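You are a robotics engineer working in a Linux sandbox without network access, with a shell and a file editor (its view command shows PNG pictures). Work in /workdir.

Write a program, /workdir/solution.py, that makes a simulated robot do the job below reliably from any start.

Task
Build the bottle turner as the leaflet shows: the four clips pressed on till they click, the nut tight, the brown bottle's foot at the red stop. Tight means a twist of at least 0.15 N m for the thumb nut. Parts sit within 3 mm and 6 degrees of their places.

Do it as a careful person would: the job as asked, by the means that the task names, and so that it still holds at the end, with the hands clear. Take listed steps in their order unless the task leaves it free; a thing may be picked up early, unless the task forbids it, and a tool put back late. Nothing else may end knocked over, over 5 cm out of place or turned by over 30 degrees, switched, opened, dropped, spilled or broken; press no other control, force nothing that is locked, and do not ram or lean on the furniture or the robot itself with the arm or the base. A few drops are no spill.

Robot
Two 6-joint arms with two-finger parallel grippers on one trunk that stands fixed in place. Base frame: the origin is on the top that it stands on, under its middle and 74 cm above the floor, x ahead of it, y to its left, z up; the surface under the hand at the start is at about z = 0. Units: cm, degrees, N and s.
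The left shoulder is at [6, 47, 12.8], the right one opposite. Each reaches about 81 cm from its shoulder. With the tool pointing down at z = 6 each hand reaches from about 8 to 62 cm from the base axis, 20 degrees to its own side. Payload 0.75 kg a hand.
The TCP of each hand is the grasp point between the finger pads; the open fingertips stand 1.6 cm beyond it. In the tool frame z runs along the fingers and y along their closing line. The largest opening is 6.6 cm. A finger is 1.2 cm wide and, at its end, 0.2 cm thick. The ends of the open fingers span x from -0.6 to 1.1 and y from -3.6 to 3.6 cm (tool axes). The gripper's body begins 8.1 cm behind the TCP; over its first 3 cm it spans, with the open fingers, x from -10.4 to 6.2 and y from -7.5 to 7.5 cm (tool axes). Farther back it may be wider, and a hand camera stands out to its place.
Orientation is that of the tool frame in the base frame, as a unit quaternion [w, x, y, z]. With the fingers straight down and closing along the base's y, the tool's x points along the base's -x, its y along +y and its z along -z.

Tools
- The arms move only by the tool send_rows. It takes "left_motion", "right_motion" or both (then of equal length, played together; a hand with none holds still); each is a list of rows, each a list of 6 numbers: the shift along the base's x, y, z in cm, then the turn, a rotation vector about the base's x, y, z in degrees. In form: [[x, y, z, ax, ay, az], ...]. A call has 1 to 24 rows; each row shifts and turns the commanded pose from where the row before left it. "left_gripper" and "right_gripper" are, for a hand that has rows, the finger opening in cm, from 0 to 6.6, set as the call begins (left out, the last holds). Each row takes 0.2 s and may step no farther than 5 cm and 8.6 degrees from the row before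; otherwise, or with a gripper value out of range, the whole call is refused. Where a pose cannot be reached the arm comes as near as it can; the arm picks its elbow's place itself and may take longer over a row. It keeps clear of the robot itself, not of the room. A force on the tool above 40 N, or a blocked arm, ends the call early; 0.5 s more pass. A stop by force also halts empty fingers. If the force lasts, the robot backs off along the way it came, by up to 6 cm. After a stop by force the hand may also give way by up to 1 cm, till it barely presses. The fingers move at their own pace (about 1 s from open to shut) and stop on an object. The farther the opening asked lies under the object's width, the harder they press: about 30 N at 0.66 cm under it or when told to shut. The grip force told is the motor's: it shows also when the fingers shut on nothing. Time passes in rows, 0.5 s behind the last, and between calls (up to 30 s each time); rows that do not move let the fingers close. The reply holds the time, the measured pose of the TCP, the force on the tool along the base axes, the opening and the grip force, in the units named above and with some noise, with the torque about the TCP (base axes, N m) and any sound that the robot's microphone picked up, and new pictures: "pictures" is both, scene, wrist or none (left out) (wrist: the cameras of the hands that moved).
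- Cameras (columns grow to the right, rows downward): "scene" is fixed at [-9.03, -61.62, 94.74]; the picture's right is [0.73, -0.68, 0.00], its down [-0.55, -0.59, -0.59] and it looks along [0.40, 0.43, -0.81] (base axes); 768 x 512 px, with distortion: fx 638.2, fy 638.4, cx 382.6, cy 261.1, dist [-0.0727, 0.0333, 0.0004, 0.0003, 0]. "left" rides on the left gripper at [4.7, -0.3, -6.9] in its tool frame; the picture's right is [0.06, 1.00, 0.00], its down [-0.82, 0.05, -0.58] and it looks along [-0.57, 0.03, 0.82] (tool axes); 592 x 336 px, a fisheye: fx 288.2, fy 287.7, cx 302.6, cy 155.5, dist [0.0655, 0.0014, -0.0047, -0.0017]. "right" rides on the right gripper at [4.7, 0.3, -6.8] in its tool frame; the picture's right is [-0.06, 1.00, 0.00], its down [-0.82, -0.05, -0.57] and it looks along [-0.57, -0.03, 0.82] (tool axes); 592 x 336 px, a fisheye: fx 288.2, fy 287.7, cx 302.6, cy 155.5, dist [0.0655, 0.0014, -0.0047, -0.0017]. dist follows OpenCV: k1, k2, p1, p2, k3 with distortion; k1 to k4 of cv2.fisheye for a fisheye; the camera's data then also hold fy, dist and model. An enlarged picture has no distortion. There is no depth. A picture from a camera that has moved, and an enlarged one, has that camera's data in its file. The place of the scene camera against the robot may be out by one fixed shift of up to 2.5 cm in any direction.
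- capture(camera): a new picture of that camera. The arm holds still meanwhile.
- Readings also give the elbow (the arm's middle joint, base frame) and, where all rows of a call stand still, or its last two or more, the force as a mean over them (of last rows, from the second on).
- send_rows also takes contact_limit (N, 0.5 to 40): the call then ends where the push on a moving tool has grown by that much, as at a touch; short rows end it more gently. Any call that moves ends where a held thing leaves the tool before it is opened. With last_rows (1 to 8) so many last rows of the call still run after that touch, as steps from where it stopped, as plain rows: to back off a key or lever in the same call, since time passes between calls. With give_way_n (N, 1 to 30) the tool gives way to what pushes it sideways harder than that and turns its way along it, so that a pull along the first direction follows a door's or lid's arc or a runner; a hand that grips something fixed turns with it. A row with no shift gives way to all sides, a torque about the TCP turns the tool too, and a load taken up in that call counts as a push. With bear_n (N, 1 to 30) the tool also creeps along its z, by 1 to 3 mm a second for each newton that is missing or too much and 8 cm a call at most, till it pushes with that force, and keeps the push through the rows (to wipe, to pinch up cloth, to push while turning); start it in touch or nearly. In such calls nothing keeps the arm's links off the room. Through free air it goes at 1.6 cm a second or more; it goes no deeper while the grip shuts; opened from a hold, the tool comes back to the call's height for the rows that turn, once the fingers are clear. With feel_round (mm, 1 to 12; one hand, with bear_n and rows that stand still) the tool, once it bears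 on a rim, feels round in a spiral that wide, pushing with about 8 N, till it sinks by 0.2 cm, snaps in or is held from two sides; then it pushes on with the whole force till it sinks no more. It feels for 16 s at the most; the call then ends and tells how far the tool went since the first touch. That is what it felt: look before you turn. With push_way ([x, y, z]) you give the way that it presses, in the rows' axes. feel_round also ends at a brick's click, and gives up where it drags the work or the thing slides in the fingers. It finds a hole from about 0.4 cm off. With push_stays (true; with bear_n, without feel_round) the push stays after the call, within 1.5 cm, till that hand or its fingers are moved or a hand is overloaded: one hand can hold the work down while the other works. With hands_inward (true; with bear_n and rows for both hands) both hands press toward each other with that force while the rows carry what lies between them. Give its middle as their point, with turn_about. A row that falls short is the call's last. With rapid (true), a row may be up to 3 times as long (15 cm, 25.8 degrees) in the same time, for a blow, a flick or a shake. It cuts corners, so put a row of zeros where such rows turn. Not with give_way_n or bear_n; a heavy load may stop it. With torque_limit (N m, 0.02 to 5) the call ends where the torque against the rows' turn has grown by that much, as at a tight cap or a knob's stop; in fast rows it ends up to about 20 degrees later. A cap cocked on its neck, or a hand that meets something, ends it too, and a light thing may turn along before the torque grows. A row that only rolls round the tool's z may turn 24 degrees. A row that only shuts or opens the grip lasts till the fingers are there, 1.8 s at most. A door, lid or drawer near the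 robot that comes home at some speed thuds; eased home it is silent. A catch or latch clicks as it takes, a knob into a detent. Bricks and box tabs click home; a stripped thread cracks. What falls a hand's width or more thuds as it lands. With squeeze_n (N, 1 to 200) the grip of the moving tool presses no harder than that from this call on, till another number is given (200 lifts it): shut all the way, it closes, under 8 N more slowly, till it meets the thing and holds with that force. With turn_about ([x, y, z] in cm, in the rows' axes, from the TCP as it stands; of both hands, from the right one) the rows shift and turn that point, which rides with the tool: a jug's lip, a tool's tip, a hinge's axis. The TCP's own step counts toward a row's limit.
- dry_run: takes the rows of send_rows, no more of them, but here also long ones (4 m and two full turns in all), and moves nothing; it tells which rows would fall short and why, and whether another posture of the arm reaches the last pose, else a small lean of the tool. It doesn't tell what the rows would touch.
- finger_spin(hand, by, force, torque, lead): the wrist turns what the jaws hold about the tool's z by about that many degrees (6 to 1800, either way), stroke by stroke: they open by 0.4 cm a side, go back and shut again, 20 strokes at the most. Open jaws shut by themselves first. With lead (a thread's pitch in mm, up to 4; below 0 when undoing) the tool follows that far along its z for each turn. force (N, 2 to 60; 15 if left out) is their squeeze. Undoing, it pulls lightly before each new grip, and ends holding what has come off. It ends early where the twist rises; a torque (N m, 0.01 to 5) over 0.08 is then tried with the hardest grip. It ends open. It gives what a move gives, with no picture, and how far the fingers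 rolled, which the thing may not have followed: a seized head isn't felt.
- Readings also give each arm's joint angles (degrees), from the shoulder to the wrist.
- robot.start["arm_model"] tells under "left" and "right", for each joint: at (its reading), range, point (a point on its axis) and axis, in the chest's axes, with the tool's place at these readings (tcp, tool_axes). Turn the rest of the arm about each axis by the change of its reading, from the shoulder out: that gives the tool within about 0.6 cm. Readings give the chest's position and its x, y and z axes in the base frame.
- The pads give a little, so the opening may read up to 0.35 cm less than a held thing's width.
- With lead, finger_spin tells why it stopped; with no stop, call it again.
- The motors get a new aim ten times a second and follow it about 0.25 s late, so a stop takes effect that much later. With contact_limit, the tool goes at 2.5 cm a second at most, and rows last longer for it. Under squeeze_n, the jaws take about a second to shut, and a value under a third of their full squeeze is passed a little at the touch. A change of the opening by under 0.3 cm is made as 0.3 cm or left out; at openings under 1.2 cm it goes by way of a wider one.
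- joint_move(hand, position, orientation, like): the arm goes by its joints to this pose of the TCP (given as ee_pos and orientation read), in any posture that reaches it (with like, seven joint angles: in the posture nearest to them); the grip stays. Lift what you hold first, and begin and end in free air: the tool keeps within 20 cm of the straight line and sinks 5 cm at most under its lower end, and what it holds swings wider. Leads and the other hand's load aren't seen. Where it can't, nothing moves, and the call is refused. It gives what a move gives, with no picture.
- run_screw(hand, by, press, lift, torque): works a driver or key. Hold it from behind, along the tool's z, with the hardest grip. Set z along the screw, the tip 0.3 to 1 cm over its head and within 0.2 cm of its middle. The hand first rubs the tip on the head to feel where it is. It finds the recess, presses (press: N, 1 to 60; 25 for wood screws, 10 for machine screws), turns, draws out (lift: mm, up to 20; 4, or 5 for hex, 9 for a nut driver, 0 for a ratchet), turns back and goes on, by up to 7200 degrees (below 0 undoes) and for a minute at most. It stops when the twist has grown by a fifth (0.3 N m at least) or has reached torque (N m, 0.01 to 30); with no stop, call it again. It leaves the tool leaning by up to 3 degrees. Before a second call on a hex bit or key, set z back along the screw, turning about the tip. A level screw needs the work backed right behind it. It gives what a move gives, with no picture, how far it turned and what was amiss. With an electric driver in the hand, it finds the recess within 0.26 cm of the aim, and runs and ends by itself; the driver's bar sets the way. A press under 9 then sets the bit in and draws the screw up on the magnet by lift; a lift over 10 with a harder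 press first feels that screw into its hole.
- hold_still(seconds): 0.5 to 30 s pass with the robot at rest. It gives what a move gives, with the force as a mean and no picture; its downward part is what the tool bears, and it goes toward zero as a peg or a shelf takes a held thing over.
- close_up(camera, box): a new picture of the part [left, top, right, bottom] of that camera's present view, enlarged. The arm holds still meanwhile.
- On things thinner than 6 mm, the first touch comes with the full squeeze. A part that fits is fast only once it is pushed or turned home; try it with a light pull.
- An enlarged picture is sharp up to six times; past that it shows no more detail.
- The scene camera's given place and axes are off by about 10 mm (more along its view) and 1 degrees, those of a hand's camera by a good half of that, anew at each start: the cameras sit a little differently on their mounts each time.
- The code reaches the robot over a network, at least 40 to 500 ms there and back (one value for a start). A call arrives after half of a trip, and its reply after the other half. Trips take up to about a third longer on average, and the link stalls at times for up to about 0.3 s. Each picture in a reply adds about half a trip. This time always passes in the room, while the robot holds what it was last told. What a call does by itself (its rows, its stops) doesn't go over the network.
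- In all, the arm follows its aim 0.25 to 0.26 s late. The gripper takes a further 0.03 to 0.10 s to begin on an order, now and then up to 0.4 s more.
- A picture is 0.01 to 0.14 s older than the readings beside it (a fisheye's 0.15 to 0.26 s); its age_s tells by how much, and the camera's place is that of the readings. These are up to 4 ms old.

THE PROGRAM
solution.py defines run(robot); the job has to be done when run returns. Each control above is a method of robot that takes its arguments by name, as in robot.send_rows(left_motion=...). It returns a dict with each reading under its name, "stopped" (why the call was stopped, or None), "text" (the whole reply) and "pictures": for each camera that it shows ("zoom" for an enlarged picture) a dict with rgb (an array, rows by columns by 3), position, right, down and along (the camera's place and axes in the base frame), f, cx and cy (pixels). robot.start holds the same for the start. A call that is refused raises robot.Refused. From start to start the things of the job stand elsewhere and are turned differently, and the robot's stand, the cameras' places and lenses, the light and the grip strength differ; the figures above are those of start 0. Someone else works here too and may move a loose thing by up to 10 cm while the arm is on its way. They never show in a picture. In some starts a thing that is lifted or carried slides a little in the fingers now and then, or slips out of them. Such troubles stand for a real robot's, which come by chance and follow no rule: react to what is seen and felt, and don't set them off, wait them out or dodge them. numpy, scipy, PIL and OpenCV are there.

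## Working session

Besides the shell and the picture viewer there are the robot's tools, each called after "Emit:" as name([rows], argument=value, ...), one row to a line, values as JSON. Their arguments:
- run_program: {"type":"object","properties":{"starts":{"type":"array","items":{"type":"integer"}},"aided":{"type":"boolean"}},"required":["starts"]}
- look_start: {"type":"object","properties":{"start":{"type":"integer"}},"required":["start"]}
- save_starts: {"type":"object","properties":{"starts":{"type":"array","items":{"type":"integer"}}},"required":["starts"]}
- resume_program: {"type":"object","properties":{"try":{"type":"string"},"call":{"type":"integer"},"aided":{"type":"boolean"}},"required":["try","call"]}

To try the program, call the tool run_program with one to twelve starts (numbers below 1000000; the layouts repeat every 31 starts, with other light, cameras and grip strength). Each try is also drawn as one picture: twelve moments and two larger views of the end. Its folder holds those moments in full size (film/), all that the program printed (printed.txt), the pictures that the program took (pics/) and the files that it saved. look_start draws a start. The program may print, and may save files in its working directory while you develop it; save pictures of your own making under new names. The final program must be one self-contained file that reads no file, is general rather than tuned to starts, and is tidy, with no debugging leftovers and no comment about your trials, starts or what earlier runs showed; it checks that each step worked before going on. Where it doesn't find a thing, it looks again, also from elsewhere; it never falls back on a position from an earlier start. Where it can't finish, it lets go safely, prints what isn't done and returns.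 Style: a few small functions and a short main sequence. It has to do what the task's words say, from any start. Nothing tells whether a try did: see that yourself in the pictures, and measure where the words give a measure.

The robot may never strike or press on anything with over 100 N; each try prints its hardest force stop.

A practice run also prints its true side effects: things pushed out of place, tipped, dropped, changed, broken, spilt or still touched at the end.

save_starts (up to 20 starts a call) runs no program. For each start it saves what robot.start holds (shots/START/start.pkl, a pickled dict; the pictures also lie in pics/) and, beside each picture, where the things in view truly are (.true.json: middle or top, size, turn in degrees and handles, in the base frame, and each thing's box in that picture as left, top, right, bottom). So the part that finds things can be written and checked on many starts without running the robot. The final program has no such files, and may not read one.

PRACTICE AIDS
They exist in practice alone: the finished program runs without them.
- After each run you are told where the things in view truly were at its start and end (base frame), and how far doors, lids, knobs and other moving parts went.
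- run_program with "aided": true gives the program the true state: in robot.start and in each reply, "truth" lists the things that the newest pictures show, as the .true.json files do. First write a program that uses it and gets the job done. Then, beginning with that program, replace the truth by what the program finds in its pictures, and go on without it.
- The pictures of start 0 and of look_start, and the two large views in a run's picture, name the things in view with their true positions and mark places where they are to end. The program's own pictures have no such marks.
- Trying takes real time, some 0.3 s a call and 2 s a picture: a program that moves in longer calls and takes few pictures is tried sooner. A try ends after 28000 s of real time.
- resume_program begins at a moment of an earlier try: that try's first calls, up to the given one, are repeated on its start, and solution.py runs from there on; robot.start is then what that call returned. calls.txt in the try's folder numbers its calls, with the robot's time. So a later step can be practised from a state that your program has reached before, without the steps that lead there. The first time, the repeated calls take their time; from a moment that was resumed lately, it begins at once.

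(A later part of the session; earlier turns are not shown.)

Emit:
run_program(starts=[412,413,414,415,416,417,418,419,420,421,422,423], aided=false)

```text
start 412: the program ran to its end; ended at 1826 s after 868 calls; force stops 0; side effects: none; picture: runs/073_start412/film.png
truly, at the start (base frame, cm): turner base middle [30.8, 7.3, 2.3], turned -78.0 degrees; bearing block middle [29.6, 46.5, 2.5], turned -75.0 degrees; bearing block middle [35.4, 33.1, 2.5], turned -119.0 degrees; bearing block middle [27.8, 30.5, 2.5], turned -86.0 degrees; bearing block middle [33.8, 27.5, 2.5], turned -95.0 degrees; roller middle [45.5, 37.4, 2.3], turned -66.0 degrees; roller middle [51.3, 40.0, 2.3], turned -66.0 degrees; small brown bottle middle [50.9, -33.6, 3.7], turned -75.0 degrees; stop peg middle [36.8, -19.0, 4.7], turned 88.0 degrees; hopper post middle [36.6, -25.7, 7.2], turned -92.0 degrees; hopper arm middle [28.2, -38.3, 0.6], turned -154.0 degrees; sand hopper middle [36.3, -33.5, 3.7], turned 88.0 degrees; catch pan middle [18.9, -24.2, 1.5], turned -92.0 degrees; bearing clip middle [17.6, 32.1, 0.7], turned -91.0 degrees; bearing clip middle [14.4, 37.6, 0.7], turned -72.0 degrees; bearing clip middle [28.4, 37.7, 0.7], turned -110.0 degrees
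truly, at the end (base frame, cm): turner base middle [30.9, 7.3, 2.3], turned -78.0 degrees; bearing block middle [23.5, 19.4, 3.7], turned -78.0 degrees; bearing block middle [28.6, 20.5, 3.7], turned -77.0 degrees; bearing block middle [32.3, 4.1, 3.8], turned -78.0 degrees; bearing block middle [27.0, 3.0, 3.7], turned -78.0 degrees; roller middle [30.6, 12.2, 5.4], turned -77.0 degrees; roller middle [25.2, 11.1, 5.4], turned -78.0 degrees; small brown bottle middle [29.0, 6.8, 8.7], turned -77.0 degrees; stop peg middle [26.6, 17.6, 5.4], turned -164.0 degrees; hopper post middle [37.8, 0.8, 7.9], turned -78.0 degrees; hopper arm middle [33.9, 0.0, 13.3], turned -79.0 degrees; sand hopper middle [30.4, -0.7, 14.5], turned 129.0 degrees; catch pan middle [31.0, -3.0, 2.7], turned -78.0 degrees; bearing clip middle [27.0, 3.0, 6.0], turned -78.0 degrees; bearing clip middle [32.4, 4.2, 6.1], turned -79.0 degrees; bearing clip middle [28.6, 20.5, 6.0], turned -78.0 degrees

start 413: the program ran to its end; ended at 1449 s after 861 calls; force stops 0; side effects: none; picture: runs/073_start413/film.png
truly, at the start (base frame, cm): turner base middle [31.4, 7.9, 2.3], turned -97.0 degrees; bearing block middle [31.6, 45.1, 2.5], turned -65.0 degrees; bearing block middle [31.3, 38.5, 2.5], turned -109.0 degrees; bearing block middle [29.9, 31.1, 2.5], turned -97.0 degrees; bearing block middle [32.8, 27.7, 2.5], turned -85.0 degrees; roller middle [40.2, 37.8, 2.3], turned -85.0 degrees; roller middle [46.6, 38.4, 2.3], turned -85.0 degrees; small brown bottle middle [44.3, -31.9, 3.7], turned -103.0 degrees; stop peg middle [33.2, -23.0, 4.7], turned 94.0 degrees; hopper post middle [33.7, -29.7, 7.2], turned -86.0 degrees; hopper arm middle [25.3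, -28.4, 0.6], turned -165.0 degrees; sand hopper middle [34.3, -37.5, 3.7], turned 94.0 degrees; catch pan middle [15.4, -12.3, 1.5], turned -67.0 degrees; bearing clip middle [18.3, 38.2, 0.7], turned -115.0 degrees; bearing clip middle [18.6, 28.4, 0.7], turned -89.0 degrees; bearing clip middle [23.4, 35.2, 0.7], turned -105.0 degrees
truly, at the end (base frame, cm): turner base middle [31.4, 7.9, 2.3], turned -97.0 degrees; bearing block middle [26.3, 5.1, 3.7], turned -97.0 degrees; bearing block middle [33.7, 21.2, 3.7], turned -97.0 degrees; bearing block middle [28.5, 21.8, 3.7], turned -97.0 degrees; bearing block middle [31.6, 4.5, 3.8], turned -97.0 degrees; roller middle [32.7, 12.7, 5.4], turned -97.0 degrees; roller middle [27.3, 13.3, 5.4], turned -97.0 degrees; small brown bottle middle [29.4, 8.2, 8.7], turned -97.0 degrees; stop peg middle [30.7, 19.1, 5.4], turned 159.0 degrees; hopper post middle [35.8, -0.5, 7.9], turned -97.0 degrees; hopper arm middle [31.9, 0.0, 13.4], turned -98.0 degrees; sand hopper middle [28.3, 0.5, 14.5], turned 139.0 degrees; catch pan middle [28.2, -1.7, 2.7], turned -97.0 degrees; bearing clip middle [31.8, 4.5, 6.1], turned 83.0 degrees; bearing clip middle [33.7, 21.2, 6.0], turned -99.0 degrees; bearing clip middle [26.3, 5.1, 6.0], turned -97.0 degrees
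Setback: the clip isn't where it was.

start 414: the program ran to its end; ended at 1308 s after 815 calls; force stops 0; side effects: none; picture: runs/073_start414/film.png
truly, at the start (base frame, cm): turner base middle [32.4, -8.8, 2.3], turned -86.0 degrees; bearing block middle [18.4, 37.7, 2.5], turned -64.0 degrees; bearing block middle [29.6, 26.9, 2.5], turned -97.0 degrees; bearing block middle [30.9, 23.4, 2.5], turned -117.0 degrees; bearing block middle [41.7, 11.6, 2.5], turned -104.0 degrees; roller middle [49.7, 27.2, 2.3], turned -94.0 degrees; roller middle [56.1, 26.8, 2.3], turned -94.0 degrees; small brown bottle middle [55.2, -43.2, 3.7], turned -62.0 degrees; stop peg middle [36.7, -37.4, 4.7], turned 89.0 degrees; hopper post middle [36.6, -44.1, 7.2], turned -91.0 degrees; hopper arm middle [27.2, -33.1, 0.6], turned 171.0 degrees; sand hopper middle [36.4, -51.9, 3.7], turned 89.0 degrees; catch pan middle [18.5, -26.7, 1.5], turned -84.0 degrees; bearing clip middle [29.9, 36.3, 0.7], turned -110.0 degrees; bearing clip middle [15.3, 29.1, 0.7], turned -74.0 degrees; bearing clip middle [17.8, 25.4, 0.7], turned -105.0 degrees
truly, at the end (base frame, cm): turner base middle [32.4, -8.8, 2.3], turned -86.0 degrees; bearing block middle [26.8, 4.3, 3.7], turned -86.0 degrees; bearing block middle [28.0, -12.5, 3.7], turned -86.0 degrees; bearing block middle [32.0, 4.6, 3.7], turned -85.0 degrees; bearing block middle [33.3, -12.1, 3.8], turned -86.0 degrees; roller middle [32.8, -3.6, 5.4], turned -85.0 degrees; roller middle [27.3, -4.2, 5.4], turned 94.0 degrees; small brown bottle middle [30.5, -9.0, 8.7], turned -85.0 degrees; stop peg middle [29.6, 2.1, 5.4], turned 103.0 degrees; hopper post middle [38.4, -16.1, 7.9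], turned -86.0 degrees; hopper arm middle [34.5, -16.4, 13.4], turned -87.0 degrees; sand hopper middle [30.9, -16.6, 14.5], turned 143.0 degrees; catch pan middle [31.2, -18.8, 2.7], turned -86.0 degrees; bearing clip middle [32.0, 4.6, 6.0], turned 95.0 degrees; bearing clip middle [28.0, -12.5, 6.0], turned 95.0 degrees; bearing clip middle [33.5, -12.1, 6.1], turned 95.0 degrees
Setback: the clip can't be brought to its place as it is held.
Setback: the clip needs another grip.
Setback: no clip is found within reach.

start 415: the program ran to its end; ended at 1361 s after 829 calls; force stops 0; side effects: none; picture: runs/073_start415/film.png
truly, at the start (base frame, cm): turner base middle [32.5, 5.6, 2.3], turned -84.0 degrees; bearing block middle [18.1, 34.1, 2.5], turned -77.0 degrees; bearing block middle [18.2, 27.2, 2.5], turned -125.0 degrees; bearing block middle [35.6, 38.2, 2.5], turned -76.0 degrees; bearing block middle [43.9, 25.1, 2.5], turned -78.0 degrees; roller middle [43.8, 39.2, 2.3], turned -88.0 degrees; roller middle [50.2, 39.4, 2.3], turned -88.0 degrees; small brown bottle middle [54.3, -32.3, 3.7], turned -73.0 degrees; stop peg middle [36.4, -22.3, 4.7], turned 79.0 degrees; hopper post middle [35.1, -28.9, 7.2], turned -101.0 degrees; hopper arm middle [26.2, -29.0, 0.6], turned 179.0 degrees; sand hopper middle [33.7, -36.6, 3.7], turned 79.0 degrees; catch pan middle [15.0, -20.4, 1.5], turned -98.0 degrees; bearing clip middle [35.7, 44.9, 0.7], turned -84.0 degrees; bearing clip middle [33.5, 26.3, 0.7], turned -86.0 degrees; bearing clip middle [23.0, 33.0, 0.7], turned -86.0 degrees
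truly, at the end (base frame, cm): turner base middle [32.5, 5.6, 2.3], turned -84.0 degrees; bearing block middle [26.4, 18.4, 3.7], turned -84.0 degrees; bearing block middle [31.7, 19.0, 3.7], turned -84.0 degrees; bearing block middle [28.2, 1.7, 3.7], turned -84.0 degrees; bearing block middle [33.5, 2.3, 3.7], turned -84.0 degrees; roller middle [32.7, 10.6, 5.4], turned -84.0 degrees; roller middle [27.3, 9.9, 5.4], turned -84.0 degrees; small brown bottle middle [30.5, 5.5, 8.7], turned -83.0 degrees; stop peg middle [29.3, 16.3, 5.4], turned 155.0 degrees; hopper post middle [38.7, -1.6, 7.9], turned -84.0 degrees; hopper arm middle [34.8, -2.0, 13.3], turned -85.0 degrees; sand hopper middle [31.1, -2.4, 14.5], turned 117.0 degrees; catch pan middle [31.6, -4.5, 2.7], turned -84.0 degrees; bearing clip middle [31.7, 19.0, 6.0], turned 97.0 degrees; bearing clip middle [33.6, 2.3, 6.0], turned -84.0 degrees; bearing clip middle [26.4, 18.4, 6.0], turned -83.0 degrees
Setback: the clip isn't where it was.

start 416: the program ran to its end; ended at 1319 s after 810 calls; force stops 0; side effects: none; picture: runs/073_start416/film.png
truly, at the start (base frame, cm): turner base middle [32.4, 6.8, 2.3], turned -109.0 degrees; bearing block middle [38.2, 34.1, 2.5], turned -79.0 degrees; bearing block middle [19.4, 42.2, 2.5], turned -120.0 degrees; bearing block middle [35.8, 26.8, 2.5], turned -91.0 degrees; bearing block middle [36.1, 30.1, 2.5], turned -80.0 degrees; roller middle [44.9, 37.2, 2.3], turned -90.0 degrees; roller middle [51.3, 37.2, 2.3], turned -90.0 degrees; small brown bottle middle [56.2, -32.0, 3.7], turned -112.0 degrees; stop peg middle [36.5, -22.4, 4.7], turned 84.0 degrees; hopper post middle [35.8, -29.1, 7.2], turned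 -96.0 degrees; hopper arm middle [13.2, -25.0, 0.6], turned 168.0 degrees; sand hopper middle [34.9, -36.8, 3.7], turned 84.0 degrees; catch pan middle [25.9, -22.1, 1.5], turned -70.0 degrees; bearing clip middle [27.5, 50.6, 0.7], turned -128.0 degrees; bearing clip middle [24.6, 43.2, 0.7], turned -63.0 degrees; bearing clip middle [30.1, 35.4, 0.7], turned -68.0 degrees
truly, at the end (base frame, cm): turner base middle [32.4, 6.8, 2.3], turned -109.0 degrees; bearing block middle [32.0, 3.4, 3.7], turned -109.0 degrees; bearing block middle [32.4, 21.0, 3.7], turned -109.0 degrees; bearing block middle [27.0, 5.1, 3.7], turned -109.0 degrees; bearing block middle [37.4, 19.3, 3.7], turned -108.0 degrees; roller middle [34.8, 11.5, 5.4], turned -108.0 degrees; roller middle [29.6, 13.0, 5.4], turned 71.0 degrees; small brown bottle middle [30.6, 7.5, 8.7], turned -108.0 degrees; stop peg middle [34.1, 17.9, 5.4], turned 150.0 degrees; hopper post middle [35.0, -2.3, 7.9], turned -109.0 degrees; hopper arm middle [31.3, -1.0, 13.3], turned -110.0 degrees; sand hopper middle [27.9, 0.2, 14.5], turned 137.0 degrees; catch pan middle [27.4, -1.9, 2.7], turned -109.0 degrees; bearing clip middle [37.4, 19.3, 6.0], turned -108.0 degrees; bearing clip middle [32.1, 3.4, 6.0], turned -107.0 degrees; bearing clip middle [26.9, 5.1, 6.0], turned -109.0 degrees

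start 417: the program ran to its end; ended at 1376 s after 827 calls; force stops 0; side effects: none; picture: runs/073_start417/film.png
truly, at the start (base frame, cm): turner base middle [34.2, 4.1, 2.3], turned -115.0 degrees; bearing block middle [18.6, 44.2, 2.5], turned -96.0 degrees; bearing block middle [22.2, 36.6, 2.5], turned -90.0 degrees; bearing block middle [30.3, 36.4, 2.5], turned -59.0 degrees; bearing block middle [31.6, 30.6, 2.5], turned -86.0 degrees; roller middle [39.5, 37.8, 2.3], turned -77.0 degrees; roller middle [45.7, 39.3, 2.3], turned -77.0 degrees; small brown bottle middle [54.2, -32.6, 3.7], turned -92.0 degrees; stop peg middle [35.8, -26.8, 4.7], turned 92.0 degrees; hopper post middle [36.0, -33.5, 7.2], turned -88.0 degrees; hopper arm middle [24.3, -27.5, 0.6], turned 150.0 degrees; sand hopper middle [36.2, -41.3, 3.7], turned 92.0 degrees; catch pan middle [14.9, -13.4, 1.5], turned -77.0 degrees; bearing clip middle [24.6, 49.5, 0.7], turned -84.0 degrees; bearing clip middle [25.5, 43.6, 0.7], turned -82.0 degrees; bearing clip middle [33.9, 24.7, 0.7], turned -92.0 degrees
truly, at the end (base frame, cm): turner base middle [34.2, 4.1, 2.3], turned -115.0 degrees; bearing block middle [35.6, 18.2, 3.7], turned -115.0 degrees; bearing block middle [28.5, 3.0, 3.7], turned -115.0 degrees; bearing block middle [40.4, 16.0, 3.7], turned -115.0 degrees; bearing block middle [33.3, 0.7, 3.7], turned -115.0 degrees; roller middle [36.9, 8.3, 5.4], turned -115.0 degrees; roller middle [31.9, 10.4, 5.4], turned -115.0 degrees; small brown bottle middle [32.4, 4.9, 8.7], turned -114.0 degrees; hopper post middle [35.8, -5.3, 7.9], turned -115.0 degrees; hopper arm middle [32.3, -3.6, 13.3], turned -116.0 degrees; sand hopper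 middle [29.0, -2.0, 14.5], turned 143.0 degrees; catch pan middle [28.2, -4.1, 2.7], turned -115.0 degrees; bearing clip middle [33.4, 0.7, 6.0], turned -115.0 degrees; bearing clip middle [28.5, 3.0, 6.0], turned -115.0 degrees; bearing clip middle [40.4, 16.0, 6.0], turned -114.0 degrees; bearing clip middle [35.6, 18.2, 6.0], turned 65.0 degrees
Setback: the roller slipped out of the fingers.

start 418: the program ran to its end; ended at 1398 s after 876 calls; force stops 0; side effects: none; picture: runs/073_start418/film.png
truly, at the start (base frame, cm): turner base middle [36.4, -6.7, 2.3], turned -82.0 degrees; bearing block middle [28.4, 40.0, 2.5], turned -93.0 degrees; bearing block middle [18.3, 17.8, 2.5], turned -101.0 degrees; bearing block middle [28.5, 28.1, 2.5], turned -97.0 degrees; bearing block middle [19.9, 6.8, 2.5], turned -64.0 degrees; roller middle [37.0, 27.5, 2.3], turned -95.0 degrees; roller middle [43.4, 26.9, 2.3], turned -95.0 degrees; small brown bottle middle [45.3, -41.4, 3.7], turned -91.0 degrees; stop peg middle [35.5, -28.6, 4.7], turned 82.0 degrees; hopper post middle [34.5, -35.2, 7.2], turned -98.0 degrees; hopper arm middle [25.0, -46.5, 0.6], turned 156.0 degrees; sand hopper middle [33.4, -42.9, 3.7], turned 82.0 degrees; catch pan middle [17.9, -31.8, 1.5], turned -81.0 degrees; bearing clip middle [14.4, 35.4, 0.7], turned -124.0 degrees; bearing clip middle [27.8, 35.1, 0.7], turned -67.0 degrees; bearing clip middle [19.3, 22.6, 0.7], turned -77.0 degrees
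truly, at the end (base frame, cm): turner base middle [36.4, -6.7, 2.3], turned -82.0 degrees; bearing block middle [30.0, 5.9, 3.7], turned -82.0 degrees; bearing block middle [32.2, -10.7, 3.7], turned -82.0 degrees; bearing block middle [35.2, 6.7, 3.7], turned -82.0 degrees; bearing block middle [37.5, -9.9, 3.7], turned -82.0 degrees; roller middle [36.4, -1.7, 5.4], turned -82.0 degrees; roller middle [31.1, -2.6, 5.4], turned -82.0 degrees; small brown bottle middle [34.5, -7.0, 8.7], turned -82.0 degrees; stop peg middle [32.9, 4.0, 5.4], turned 140.0 degrees; hopper post middle [42.8, -13.7, 7.9], turned -82.0 degrees; hopper arm middle [38.9, -14.2, 13.3], turned -83.0 degrees; sand hopper middle [35.3, -14.6, 14.5], turned 117.0 degrees; catch pan middle [35.8, -16.8, 2.7], turned -82.0 degrees; bearing clip middle [37.6, -9.9, 6.0], turned 99.0 degrees; bearing clip middle [30.0, 5.9, 6.0], turned -83.0 degrees; bearing clip middle [35.2, 6.7, 6.0], turned -83.0 degrees
Setback: the clip can't be brought to its place as it is held.
Setback: the clip needs another grip.
Setback: the clip isn't where it was.
Setback: the hand was held up on its way.

start 419: the program ran to its end; ended at 1288 s after 790 calls; force stops 0; side effects: none; picture: runs/073_start419/film.png
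truly, at the start (base frame, cm): turner base middle [34.2, 1.3, 2.3], turned -88.0 degrees; bearing block middle [35.9, 47.9, 2.5], turned -121.0 degrees; bearing block middle [18.9, 31.1, 2.5], turned -72.0 degrees; bearing block middle [39.9, 20.2, 2.5], turned -84.0 degrees; bearing block middle [23.6, 22.4, 2.5], turned -122.0 degrees; roller middle [44.2, 39.6, 2.3], turned -86.0 degrees; roller middle [50.6, 40.1, 2.3], turned -86.0 degrees; small brown bottle middle [47.0, -30.8, 3.7], turned -99.0 degrees; stop peg middle [34.3, -25.1, 4.7], turned 82.0 degrees; hopper post middle [33.4, -31.8, 7.2], turned -98.0 degrees; hopper arm middle [23.0, -35.5, 0.6], turned 165.0 degrees; sand hopper middle [32.3, -39.5, 3.7], turned 82.0 degrees; catch pan middle [20.1, -18.9, 1.5], turned -106.0 degrees; bearing clip middle [36.1, 35.1, 0.7], turned -86.0 degrees; bearing clip middle [32.9, 28.3, 0.7], turned -69.0 degrees; bearing clip middle [26.2, 34.0, 0.7], turned -120.0 degrees
truly, at the end (base frame, cm): turner base middle [34.2, 1.3, 2.3], turned -88.0 degrees; bearing block middle [34.4, 14.8, 3.7], turned -88.0 degrees; bearing block middle [29.5, -2.2, 3.8], turned -89.0 degrees; bearing block middle [35.0, -2.1, 3.8], turned -88.0 degrees; bearing block middle [29.2, 14.6, 3.7], turned -89.0 degrees; roller middle [34.8, 6.4, 5.4], turned -88.0 degrees; roller middle [29.3, 6.2, 5.4], turned 91.0 degrees; small brown bottle middle [32.2, 1.3, 8.6], turned -88.0 degrees; stop peg middle [31.9, 12.3, 5.4], turned 157.0 degrees; hopper post middle [39.8, -6.3, 7.9], turned -88.0 degrees; hopper arm middle [35.9, -6.4, 13.3], turned -89.0 degrees; sand hopper middle [32.2, -6.4, 14.5], turned 114.0 degrees; catch pan middle [32.4, -8.6, 2.7], turned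 -88.0 degrees; bearing clip middle [29.4, -2.2, 6.1], turned -87.0 degrees; bearing clip middle [29.2, 14.6, 6.0], turned -88.0 degrees; bearing clip middle [35.1, -2.0, 6.1], turned -87.0 degrees

start 420: the program ran to its end; ended at 1454 s after 922 calls; force stops 0; side effects: none; picture: runs/073_start420/film.png
truly, at the start (base frame, cm): turner base middle [33.5, 7.7, 2.3], turned -91.0 degrees; bearing block middle [32.1, 50.0, 2.5], turned -121.0 degrees; bearing block middle [32.8, 42.5, 2.5], turned -119.0 degrees; bearing block middle [30.3, 33.4, 2.5], turned -75.0 degrees; bearing block middle [28.4, 28.5, 2.5], turned -60.0 degrees; roller middle [42.2, 39.3, 2.3], turned -83.0 degrees; roller middle [48.5, 40.1, 2.3], turned -83.0 degrees; small brown bottle middle [48.2, -34.1, 3.7], turned -70.0 degrees; stop peg middle [35.6, -23.3, 4.7], turned 79.0 degrees; hopper post middle [34.3, -29.8, 7.2], turned -101.0 degrees; hopper arm middle [18.3, -32.1, 0.6], turned -175.0 degrees; sand hopper middle [32.9, -37.5, 3.7], turned 79.0 degrees; catch pan middle [13.9, -9.8, 1.5], turned -113.0 degrees; bearing clip middle [31.1, 36.9, 0.7], turned -97.0 degrees; bearing clip middle [19.0, 39.1, 0.7], turned -120.0 degrees; bearing clip middle [18.5, 27.1, 0.7], turned -89.0 degrees
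truly, at the end (base frame, cm): turner base middle [33.5, 7.7, 2.3], turned -91.0 degrees; bearing block middle [29.0, 21.1, 3.7], turned -91.0 degrees; bearing block middle [34.2, 21.1, 3.7], turned -90.0 degrees; bearing block middle [28.8, 4.3, 3.7], turned -91.0 degrees; bearing block middle [34.2, 4.3, 3.8], turned -90.0 degrees; roller middle [34.3, 12.6, 5.4], turned -90.0 degrees; roller middle [28.8, 12.5, 5.4], turned -91.0 degrees; small brown bottle middle [31.5, 7.8, 8.7], turned -90.0 degrees; stop peg middle [31.6, 18.7, 5.4], turned 170.0 degrees; hopper post middle [38.9, -0.1, 7.9], turned -91.0 degrees; hopper arm middle [35.0, -0.1, 13.4], turned -91.0 degrees; sand hopper middle [31.3, -0.1, 14.5], turned 131.0 degrees; catch pan middle [31.5, -2.2, 2.7], turned -91.0 degrees; bearing clip middle [28.8, 4.3, 6.0], turned -90.0 degrees; bearing clip middle [34.3, 4.3, 6.1], turned 89.0 degrees; bearing clip middle [29.0, 21.1, 6.0], turned -90.0 degrees
Setback: a clip sits too far aside to be pressed.

start 421: the program ran to its end; ended at 1449 s after 817 calls; force stops 0; side effects: none; picture: runs/073_start421/film.png
truly, at the start (base frame, cm): turner base middle [29.5, 6.2, 2.3], turned -70.0 degrees; bearing block middle [29.7, 49.6, 2.5], turned -115.0 degrees; bearing block middle [28.3, 41.7, 2.5], turned -77.0 degrees; bearing block middle [29.1, 32.7, 2.5], turned -77.0 degrees; bearing block middle [30.7, 26.3, 2.5], turned -81.0 degrees; roller middle [42.8, 35.9, 2.3], turned -58.0 degrees; roller middle [48.2, 39.3, 2.3], turned -58.0 degrees; small brown bottle middle [44.5, -33.0, 3.7], turned -90.0 degrees; stop peg middle [36.2, -22.5, 4.7], turned 83.0 degrees; hopper post middle [35.4, -29.2, 7.2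], turned -97.0 degrees; hopper arm middle [27.4, -39.4, 0.6], turned -171.0 degrees; sand hopper middle [34.4, -36.9, 3.7], turned 83.0 degrees; catch pan middle [18.5, -19.6, 1.5], turned -84.0 degrees; bearing clip middle [19.0, 34.9, 0.7], turned -94.0 degrees; bearing clip middle [10.9, 26.4, 0.7], turned -95.0 degrees; bearing clip middle [30.5, 35.8, 0.7], turned -89.0 degrees
truly, at the end (base frame, cm): turner base middle [29.5, 6.2, 2.3], turned -70.0 degrees; bearing block middle [25.5, 19.0, 3.7], turned 110.0 degrees; bearing block middle [20.5, 17.2, 3.7], turned -70.0 degrees; bearing block middle [26.3, 1.4, 3.7], turned -70.0 degrees; bearing block middle [31.3, 3.2, 3.8], turned -70.0 degrees; roller middle [28.5, 11.1, 5.4], turned -69.0 degrees; roller middle [23.4, 9.2, 5.4], turned -70.0 degrees; small brown bottle middle [27.6, 5.6, 8.7], turned -69.0 degrees; stop peg middle [23.8, 15.8, 5.4], turned 150.0 degrees; hopper post middle [37.2, 0.7, 7.9], turned -70.0 degrees; hopper arm middle [33.5, -0.7, 13.3], turned -70.0 degrees; sand hopper middle [30.1, -1.9, 14.5], turned 130.0 degrees; catch pan middle [31.0, -3.9, 2.7], turned -70.0 degrees; bearing clip middle [31.4, 3.3, 6.1], turned 111.0 degrees; bearing clip middle [26.3, 1.4, 6.0], turned -70.0 degrees; bearing clip middle [25.5, 19.0, 6.0], turned -69.0 degrees

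start 422: the program ran to its end; ended at 1272 s after 802 calls; force stops 0; side effects: none; picture: runs/073_start422/film.png
truly, at the start (base frame, cm): turner base middle [30.7, 3.3, 2.3], turned -84.0 degrees; bearing block middle [35.7, 40.1, 2.5], turned -118.0 degrees; bearing block middle [38.3, 30.3, 2.5], turned -125.0 degrees; bearing block middle [19.1, 34.8, 2.5], turned -83.0 degrees; bearing block middle [31.7, 29.6, 2.5], turned -78.0 degrees; roller middle [46.3, 38.7, 2.3], turned -103.0 degrees; roller middle [52.5, 37.3, 2.3], turned -103.0 degrees; small brown bottle middle [47.3, -36.6, 3.7], turned -94.0 degrees; stop peg middle [37.0, -21.5, 4.7], turned 90.0 degrees; hopper post middle [36.9, -28.2, 7.2], turned -90.0 degrees; hopper arm middle [26.1, -37.1, 0.6], turned 170.0 degrees; sand hopper middle [36.9, -36.0, 3.7], turned 90.0 degrees; catch pan middle [29.3, -21.7, 1.5], turned -98.0 degrees; bearing clip middle [28.7, 44.3, 0.7], turned -68.0 degrees; bearing clip middle [17.5, 28.1, 0.7], turned -81.0 degrees; bearing clip middle [14.3, 32.7, 0.7], turned -70.0 degrees
truly, at the end (base frame, cm): turner base middle [30.7, 3.3, 2.3], turned -84.0 degrees; bearing block middle [26.5, -0.5, 3.7], turned 95.0 degrees; bearing block middle [30.1, 16.7, 3.7], turned -84.0 degrees; bearing block middle [24.8, 16.2, 3.7], turned -85.0 degrees; bearing block middle [31.8, 0.0, 3.7], turned -84.0 degrees; roller middle [31.0, 8.2, 5.4], turned 96.0 degrees; roller middle [25.6, 7.7, 5.4], turned 95.0 degrees; small brown bottle middle [28.8, 3.2, 8.7], turned -84.0 degrees; stop peg middle [27.7, 14.0, 5.4], turned -179.0 degrees; hopper post middle [36.9, -4.0, 7.9], turned -84.0 degrees; hopper arm middle [33.0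, -4.3, 13.3], turned -85.0 degrees; sand hopper middle [29.4, -4.7, 14.5], turned 128.0 degrees; catch pan middle [29.8, -6.8, 2.7], turned -84.0 degrees; bearing clip middle [26.4, -0.6, 6.0], turned -85.0 degrees; bearing clip middle [24.8, 16.2, 6.0], turned -86.0 degrees; bearing clip middle [31.9, 0.0, 6.1], turned 95.0 degrees
Setback: the hopper arm isn't where it was.

start 423: the program ran to its end; ended at 1486 s after 801 calls; force stops 0; side effects: none; picture: runs/073_start423/film.png
truly, at the start (base frame, cm): turner base middle [36.3, 3.9, 2.3], turned -95.0 degrees; bearing block middle [28.3, 50.7, 2.5], turned -114.0 degrees; bearing block middle [19.6, 27.1, 2.5], turned -80.0 degrees; bearing block middle [28.8, 37.7, 2.5], turned -99.0 degrees; bearing block middle [29.1, 24.1, 2.5], turned -84.0 degrees; roller middle [36.4, 34.1, 2.3], turned -89.0 degrees; roller middle [42.8, 34.2, 2.3], turned -89.0 degrees; small brown bottle middle [45.7, -35.8, 3.7], turned -99.0 degrees; stop peg middle [35.0, -25.1, 4.7], turned 80.0 degrees; hopper post middle [33.8, -31.7, 7.2], turned -100.0 degrees; hopper arm middle [24.7, -38.0, 0.6], turned -164.0 degrees; sand hopper middle [32.5, -39.4, 3.7], turned 80.0 degrees; catch pan middle [13.6, -10.2, 1.5], turned -114.0 degrees; bearing clip middle [33.8, 49.5, 0.7], turned -113.0 degrees; bearing clip middle [13.3, 28.0, 0.7], turned -120.0 degrees; bearing clip middle [22.6, 35.2, 0.7], turned -56.0 degrees
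truly, at the end (base frame, cm): turner base middle [36.3, 3.9, 2.3], turned -95.0 degrees; bearing block middle [32.7, 17.6, 3.7], turned -95.0 degrees; bearing block middle [36.7, 0.4, 3.8], turned -94.0 degrees; bearing block middle [38.0, 17.2, 3.7], turned -94.0 degrees; bearing block middle [31.4, 0.8, 3.7], turned -95.0 degrees; roller middle [37.4, 8.7, 5.4], turned -94.0 degrees; roller middle [32.0, 9.1, 5.4], turned -95.0 degrees; small brown bottle middle [34.4, 4.2, 8.7], turned -94.0 degrees; stop peg middle [35.1, 15.0, 5.4], turned 143.0 degrees; hopper post middle [41.0, -4.3, 7.9], turned -95.0 degrees; hopper arm middle [37.1, -4.0, 13.3], turned -95.0 degrees; sand hopper middle [33.5, -3.8, 14.5], turned 128.0 degrees; catch pan middle [33.4, -6.0, 2.7], turned -95.0 degrees; bearing clip middle [38.0, 17.2, 6.0], turned 87.0 degrees; bearing clip middle [36.9, 0.4, 6.1], turned -94.0 degrees; bearing clip middle [31.3, 0.8, 6.0], turned -95.0 degrees
```

```bash
cd /workdir && cat > tmp/end073.txt <<'E'
412 base 30.9 7.3 2.3 -78; bloc 23.5 19.4 3.7 -78; bloc 28.6 20.5 3.7 -77; bloc 32.3 4.1 3.8 -78; bloc 27.0 3.0 3.7 -78; roll 30.6 12.2 5.4 -77; roll 25.2 11.1 5.4 -78; bott 29.0 6.8 8.7 -77; peg 26.6 17.6 5.4 0; post 37.8 0.8 7.9 -78; arm 33.9 0.0 13.3 -79; hopp 30.4 -0.7 14.5 0; pan 31.0 -3.0 2.7 -78; clip 27.0 3.0 6.0 -78; clip 32.4 4.2 6.1 -79; clip 28.6 20.5 6.0 -78
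413 base 31.4 7.9 2.3 -97; bloc 26.3 5.1 3.7 -97; bloc 33.7 21.2 3.7 -97; bloc 28.5 21.8 3.7 -97; bloc 31.6 4.5 3.8 -97; roll 32.7 12.7 5.4 -97; roll 27.3 13.3 5.4 -97; bott 29.4 8.2 8.7 -97; peg 30.7 19.1 5.4 0; post 35.8 -0.5 7.9 -97; arm 31.9 0.0 13.4 -98; hopp 28.3 0.5 14.5 0; pan 28.2 -1.7 2.7 -97; clip 31.8 4.5 6.1 83; clip 33.7 21.2 6.0 -99; clip 26.3 5.1 6.0 -97
414 base 32.4 -8.8 2.3 -86; bloc 26.8 4.3 3.7 -86; bloc 28.0 -12.5 3.7 -86; bloc 32.0 4.6 3.7 -85; bloc 33.3 -12.1 3.8 -86; roll 32.8 -3.6 5.4 -85; roll 27.3 -4.2 5.4 94; bott 30.5 -9.0 8.7 -85; peg 29.6 2.1 5.4 0; post 38.4 -16.1 7.9 -86; arm 34.5 -16.4 13.4 -87; hopp 30.9 -16.6 14.5 0; pan 31.2 -18.8 2.7 -86; clip 32.0 4.6 6.0 95; clip 28.0 -12.5 6.0 95; clip 33.5 -12.1 6.1 95
415 base 32.5 5.6 2.3 -84; bloc 26.4 18.4 3.7 -84; bloc 31.7 19.0 3.7 -84; bloc 28.2 1.7 3.7 -84; bloc 33.5 2.3 3.7 -84; roll 32.7 10.6 5.4 -84; roll 27.3 9.9 5.4 -84; bott 30.5 5.5 8.7 -83; peg 29.3 16.3 5.4 0; post 38.7 -1.6 7.9 -84; arm 34.8 -2.0 13.3 -85; hopp 31.1 -2.4 14.5 0; pan 31.6 -4.5 2.7 -84; clip 31.7 19.0 6.0 97; clip 33.6 2.3 6.0 -84; clip 26.4 18.4 6.0 -83
416 base 32.4 6.8 2.3 -109; bloc 32.0 3.4 3.7 -109; bloc 32.4 21.0 3.7 -109; bloc 27.0 5.1 3.7 -109; bloc 37.4 19.3 3.7 -108; roll 34.8 11.5 5.4 -108; roll 29.6 13.0 5.4 71; bott 30.6 7.5 8.7 -108; peg 34.1 17.9 5.4 0; post 35.0 -2.3 7.9 -109; arm 31.3 -1.0 13.3 -110; hopp 27.9 0.2 14.5 0; pan 27.4 -1.9 2.7 -109; clip 37.4 19.3 6.0 -108; clip 32.1 3.4 6.0 -107; clip 26.9 5.1 6.0 -109
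417 base 34.2 4.1 2.3 -115; bloc 35.6 18.2 3.7 -115; bloc 28.5 3.0 3.7 -115; bloc 40.4 16.0 3.7 -115; bloc 33.3 0.7 3.7 -115; roll 36.9 8.3 5.4 -115; roll 31.9 10.4 5.4 -115; bott 32.4 4.9 8.7 -114; post 35.8 -5.3 7.9 -115; arm 32.3 -3.6 13.3 -116; hopp 29.0 -2.0 14.5 0; pan 28.2 -4.1 2.7 -115; clip 33.4 0.7 6.0 -115; clip 28.5 3.0 6.0 -115; clip 40.4 16.0 6.0 -114; clip 35.6 18.2 6.0 65
418 base 36.4 -6.7 2.3 -82; bloc 30.0 5.9 3.7 -82; bloc 32.2 -10.7 3.7 -82; bloc 35.2 6.7 3.7 -82; bloc 37.5 -9.9 3.7 -82; roll 36.4 -1.7 5.4 -82; roll 31.1 -2.6 5.4 -82; bott 34.5 -7.0 8.7 -82; peg 32.9 4.0 5.4 0; post 42.8 -13.7 7.9 -82; arm 38.9 -14.2 13.3 -83; hopp 35.3 -14.6 14.5 0; pan 35.8 -16.8 2.7 -82; clip 37.6 -9.9 6.0 99; clip 30.0 5.9 6.0 -83; clip 35.2 6.7 6.0 -83
419 base 34.2 1.3 2.3 -88; bloc 34.4 14.8 3.7 -88; bloc 29.5 -2.2 3.8 -89; bloc 35.0 -2.1 3.8 -88; bloc 29.2 14.6 3.7 -89; roll 34.8 6.4 5.4 -88; roll 29.3 6.2 5.4 91; bott 32.2 1.3 8.6 -88; peg 31.9 12.3 5.4 0; post 39.8 -6.3 7.9 -88; arm 35.9 -6.4 13.3 -89; hopp 32.2 -6.4 14.5 0; pan 32.4 -8.6 2.7 -88; clip 29.4 -2.2 6.1 -87; clip 29.2 14.6 6.0 -88; clip 35.1 -2.0 6.1 -87
420 base 33.5 7.7 2.3 -91; bloc 29.0 21.1 3.7 -91; bloc 34.2 21.1 3.7 -90; bloc 28.8 4.3 3.7 -91; bloc 34.2 4.3 3.8 -90; roll 34.3 12.6 5.4 -90; roll 28.8 12.5 5.4 -91; bott 31.5 7.8 8.7 -90; peg 31.6 18.7 5.4 0; post 38.9 -0.1 7.9 -91; arm 35.0 -0.1 13.4 -91; hopp 31.3 -0.1 14.5 0; pan 31.5 -2.2 2.7 -91; clip 28.8 4.3 6.0 -90; clip 34.3 4.3 6.1 89; clip 29.0 21.1 6.0 -90
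421 base 29.5 6.2 2.3 -70; bloc 25.5 19.0 3.7 110; bloc 20.5 17.2 3.7 -70; bloc 26.3 1.4 3.7 -70; bloc 31.3 3.2 3.8 -70; roll 28.5 11.1 5.4 -69; roll 23.4 9.2 5.4 -70; bott 27.6 5.6 8.7 -69; peg 23.8 15.8 5.4 0; post 37.2 0.7 7.9 -70; arm 33.5 -0.7 13.3 -70; hopp 30.1 -1.9 14.5 0; pan 31.0 -3.9 2.7 -70; clip 31.4 3.3 6.1 111; clip 26.3 1.4 6.0 -70; clip 25.5 19.0 6.0 -69
422 base 30.7 3.3 2.3 -84; bloc 26.5 -0.5 3.7 95; bloc 30.1 16.7 3.7 -84; bloc 24.8 16.2 3.7 -85; bloc 31.8 0.0 3.7 -84; roll 31.0 8.2 5.4 96; roll 25.6 7.7 5.4 95; bott 28.8 3.2 8.7 -84; peg 27.7 14.0 5.4 0; post 36.9 -4.0 7.9 -84; arm 33.0 -4.3 13.3 -85; hopp 29.4 -4.7 14.5 0; pan 29.8 -6.8 2.7 -84; clip 26.4 -0.6 6.0 -85; clip 24.8 16.2 6.0 -86; clip 31.9 0.0 6.1 95
423 base 36.3 3.9 2.3 -95; bloc 32.7 17.6 3.7 -95; bloc 36.7 0.4 3.8 -94; bloc 38.0 17.2 3.7 -94; bloc 31.4 0.8 3.7 -95; roll 37.4 8.7 5.4 -94; roll 32.0 9.1 5.4 -95; bott 34.4 4.2 8.7 -94; peg 35.1 15.0 5.4 0; post 41.0 -4.3 7.9 -95; arm 37.1 -4.0 13.3 -95; hopp 33.5 -3.8 14.5 0; pan 33.4 -6.0 2.7 -95; clip 38.0 17.2 6.0 87; clip 36.9 0.4 6.1 -94; clip 31.3 0.8 6.0 -95
E
cat > dev/ends.py <<'E'
import sys,numpy as np
H=[(3.4,.6),(3.4,-4.6),(-13.4,.6),(-13.4,-4.6)]
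NOM={'peg':[(-11,-2,5.4)],'bloc':[(x,y,3.7) for x,y in H],'roll':[(-5,.6,5.4),(-5,-4.6,5.4)],'clip':[(x,y,6.05) for x,y in H],'post':[(7.8,5.5,7.9)],'pan':[(10,-2,2.7)],'bott':[(-.05,-2,8.65)],'arm':[(7.8,1.65,13.4)],'hopp':[(7.8,-2,14.6)]}
for line in open(sys.argv[1]):
    s,rest=line.split(' ',1); T=[(p.split()[0],np.array(p.split()[1:],float)) for p in rest.split(';')]; b=T[0][1]
    def offs(dx,dy,da):
        a=np.radians(b[3]+da); R=np.array([[np.cos(a),np.sin(a),0],[-np.sin(a),np.cos(a),0],[0,0,1]])
        return [(n,min((R@(v[:3]-[b[0]+dx,b[1]+dy,0])-m for m in NOM[n]),key=np.linalg.norm),(v[3]-b[3]-da+90)%180-90) for n,v in T[1:]]
    # the base's pose is given rounded: refine it within the rounding on the parts that sit fast in it
    best=min(((dx,dy,da) for dx in np.linspace(-.05,.05,5) for dy in np.linspace(-.05,.05,5) for da in np.linspace(-.5,.5,11)),key=lambda k:sum(d[:2]@d[:2] for n,d,_ in offs(*k) if n in('peg','pan','post','bloc')))
    O=offs(*best); worst={}
    for n,d,a in O: worst[n]=max(worst.get(n,0),np.linalg.norm(d)*10)
    P=dict(T); hd=[d for n,d,_ in O if n=='hopp'][0]
    print(s,' '.join('%s %.1f'%kv for kv in worst.items()),'| turn %.1f'%max(abs(a) for n,d,a in O if n not in('peg','hopp')),'| bottle-peg','%.2f'%np.linalg.norm(P['bott'][:2]-P['peg'][:2]) if 'peg' in P else '-', '| hopp',(hd*10).round(1))
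E
python3 dev/ends.py tmp/end073.txt; grep -n -i "stop\|held\|block" runs/073_start418/calls.txt | grep -v "torque\|twist" | head
```

```text
412 bloc 1.8 roll 2.4 bott 1.6 peg 0.3 post 0.8 arm 2.3 hopp 1.9 pan 0.8 clip 2.8 | turn 1.2 | bottle-peg 11.06 | hopp [-1.  -1.3 -1. ]
413 bloc 1.1 roll 2.3 bott 0.7 peg 0.7 post 0.6 arm 1.3 hopp 1.6 pan 0.7 clip 2.6 | turn 1.8 | bottle-peg 10.98 | hopp [-0.2 -1.2 -1. ]
414 bloc 1.1 roll 2.1 bott 1.9 peg 0.4 post 0.7 arm 1.3 hopp 1.6 pan 0.8 clip 2.5 | turn 1.3 | bottle-peg 11.14 | hopp [-0.8 -0.8 -1. ]
415 bloc 0.8 roll 2.0 bott 0.8 peg 0.3 post 0.8 arm 1.8 hopp 2.4 pan 0.8 clip 1.8 | turn 1.1 | bottle-peg 10.87 | hopp [ 0.1 -2.2 -1. ]
416 bloc 0.9 roll 2.0 bott 0.7 peg 0.2 post 1.3 arm 2.2 hopp 1.8 pan 1.0 clip 1.9 | turn 1.9 | bottle-peg 10.97 | hopp [-0.3 -1.5 -1. ]
417 bloc 0.8 roll 2.6 bott 1.1 post 0.4 arm 1.3 hopp 1.6 pan 0.9 clip 1.6 | turn 1.0 | bottle-peg - | hopp [-1.  -0.9 -1. ]
418 bloc 0.9 roll 2.6 bott 1.6 peg 0.5 post 0.9 arm 2.0 hopp 2.0 pan 0.7 clip 1.9 | turn 1.2 | bottle-peg 11.12 | hopp [-0.9 -1.4 -1. ]
419 bloc 2.0 roll 1.8 bott 0.9 peg 0.4 post 0.5 arm 1.4 hopp 2.1 pan 1.0 clip 2.7 | turn 1.5 | bottle-peg 11.00 | hopp [-1.  -1.5 -1. ]
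420 bloc 1.6 roll 2.8 bott 0.6 peg 0.2 post 0.6 arm 0.8 hopp 1.7 pan 1.2 clip 2.4 | turn 0.5 | bottle-peg 10.90 | hopp [ 0.2 -1.3 -1. ]
421 bloc 1.6 roll 2.0 bott 0.9 peg 0.3 post 0.9 arm 2.2 hopp 1.8 pan 0.1 clip 2.6 | turn 1.0 | bottle-peg 10.88 | hopp [ 0.1 -1.5 -1. ]
422 bloc 1.2 roll 1.9 bott 0.8 peg 0.5 post 1.1 arm 1.8 hopp 1.6 pan 0.8 clip 2.3 | turn 1.6 | bottle-peg 10.86 | hopp [ 0.3 -1.2 -1. ]
423 bloc 1.6 roll 1.7 bott 2.0 peg 0.5 post 1.3 arm 2.0 hopp 1.7 pan 0.7 clip 3.3 | turn 1.6 | bottle-peg 10.82 | hopp [ 0.5 -1.3 -1. ]
```

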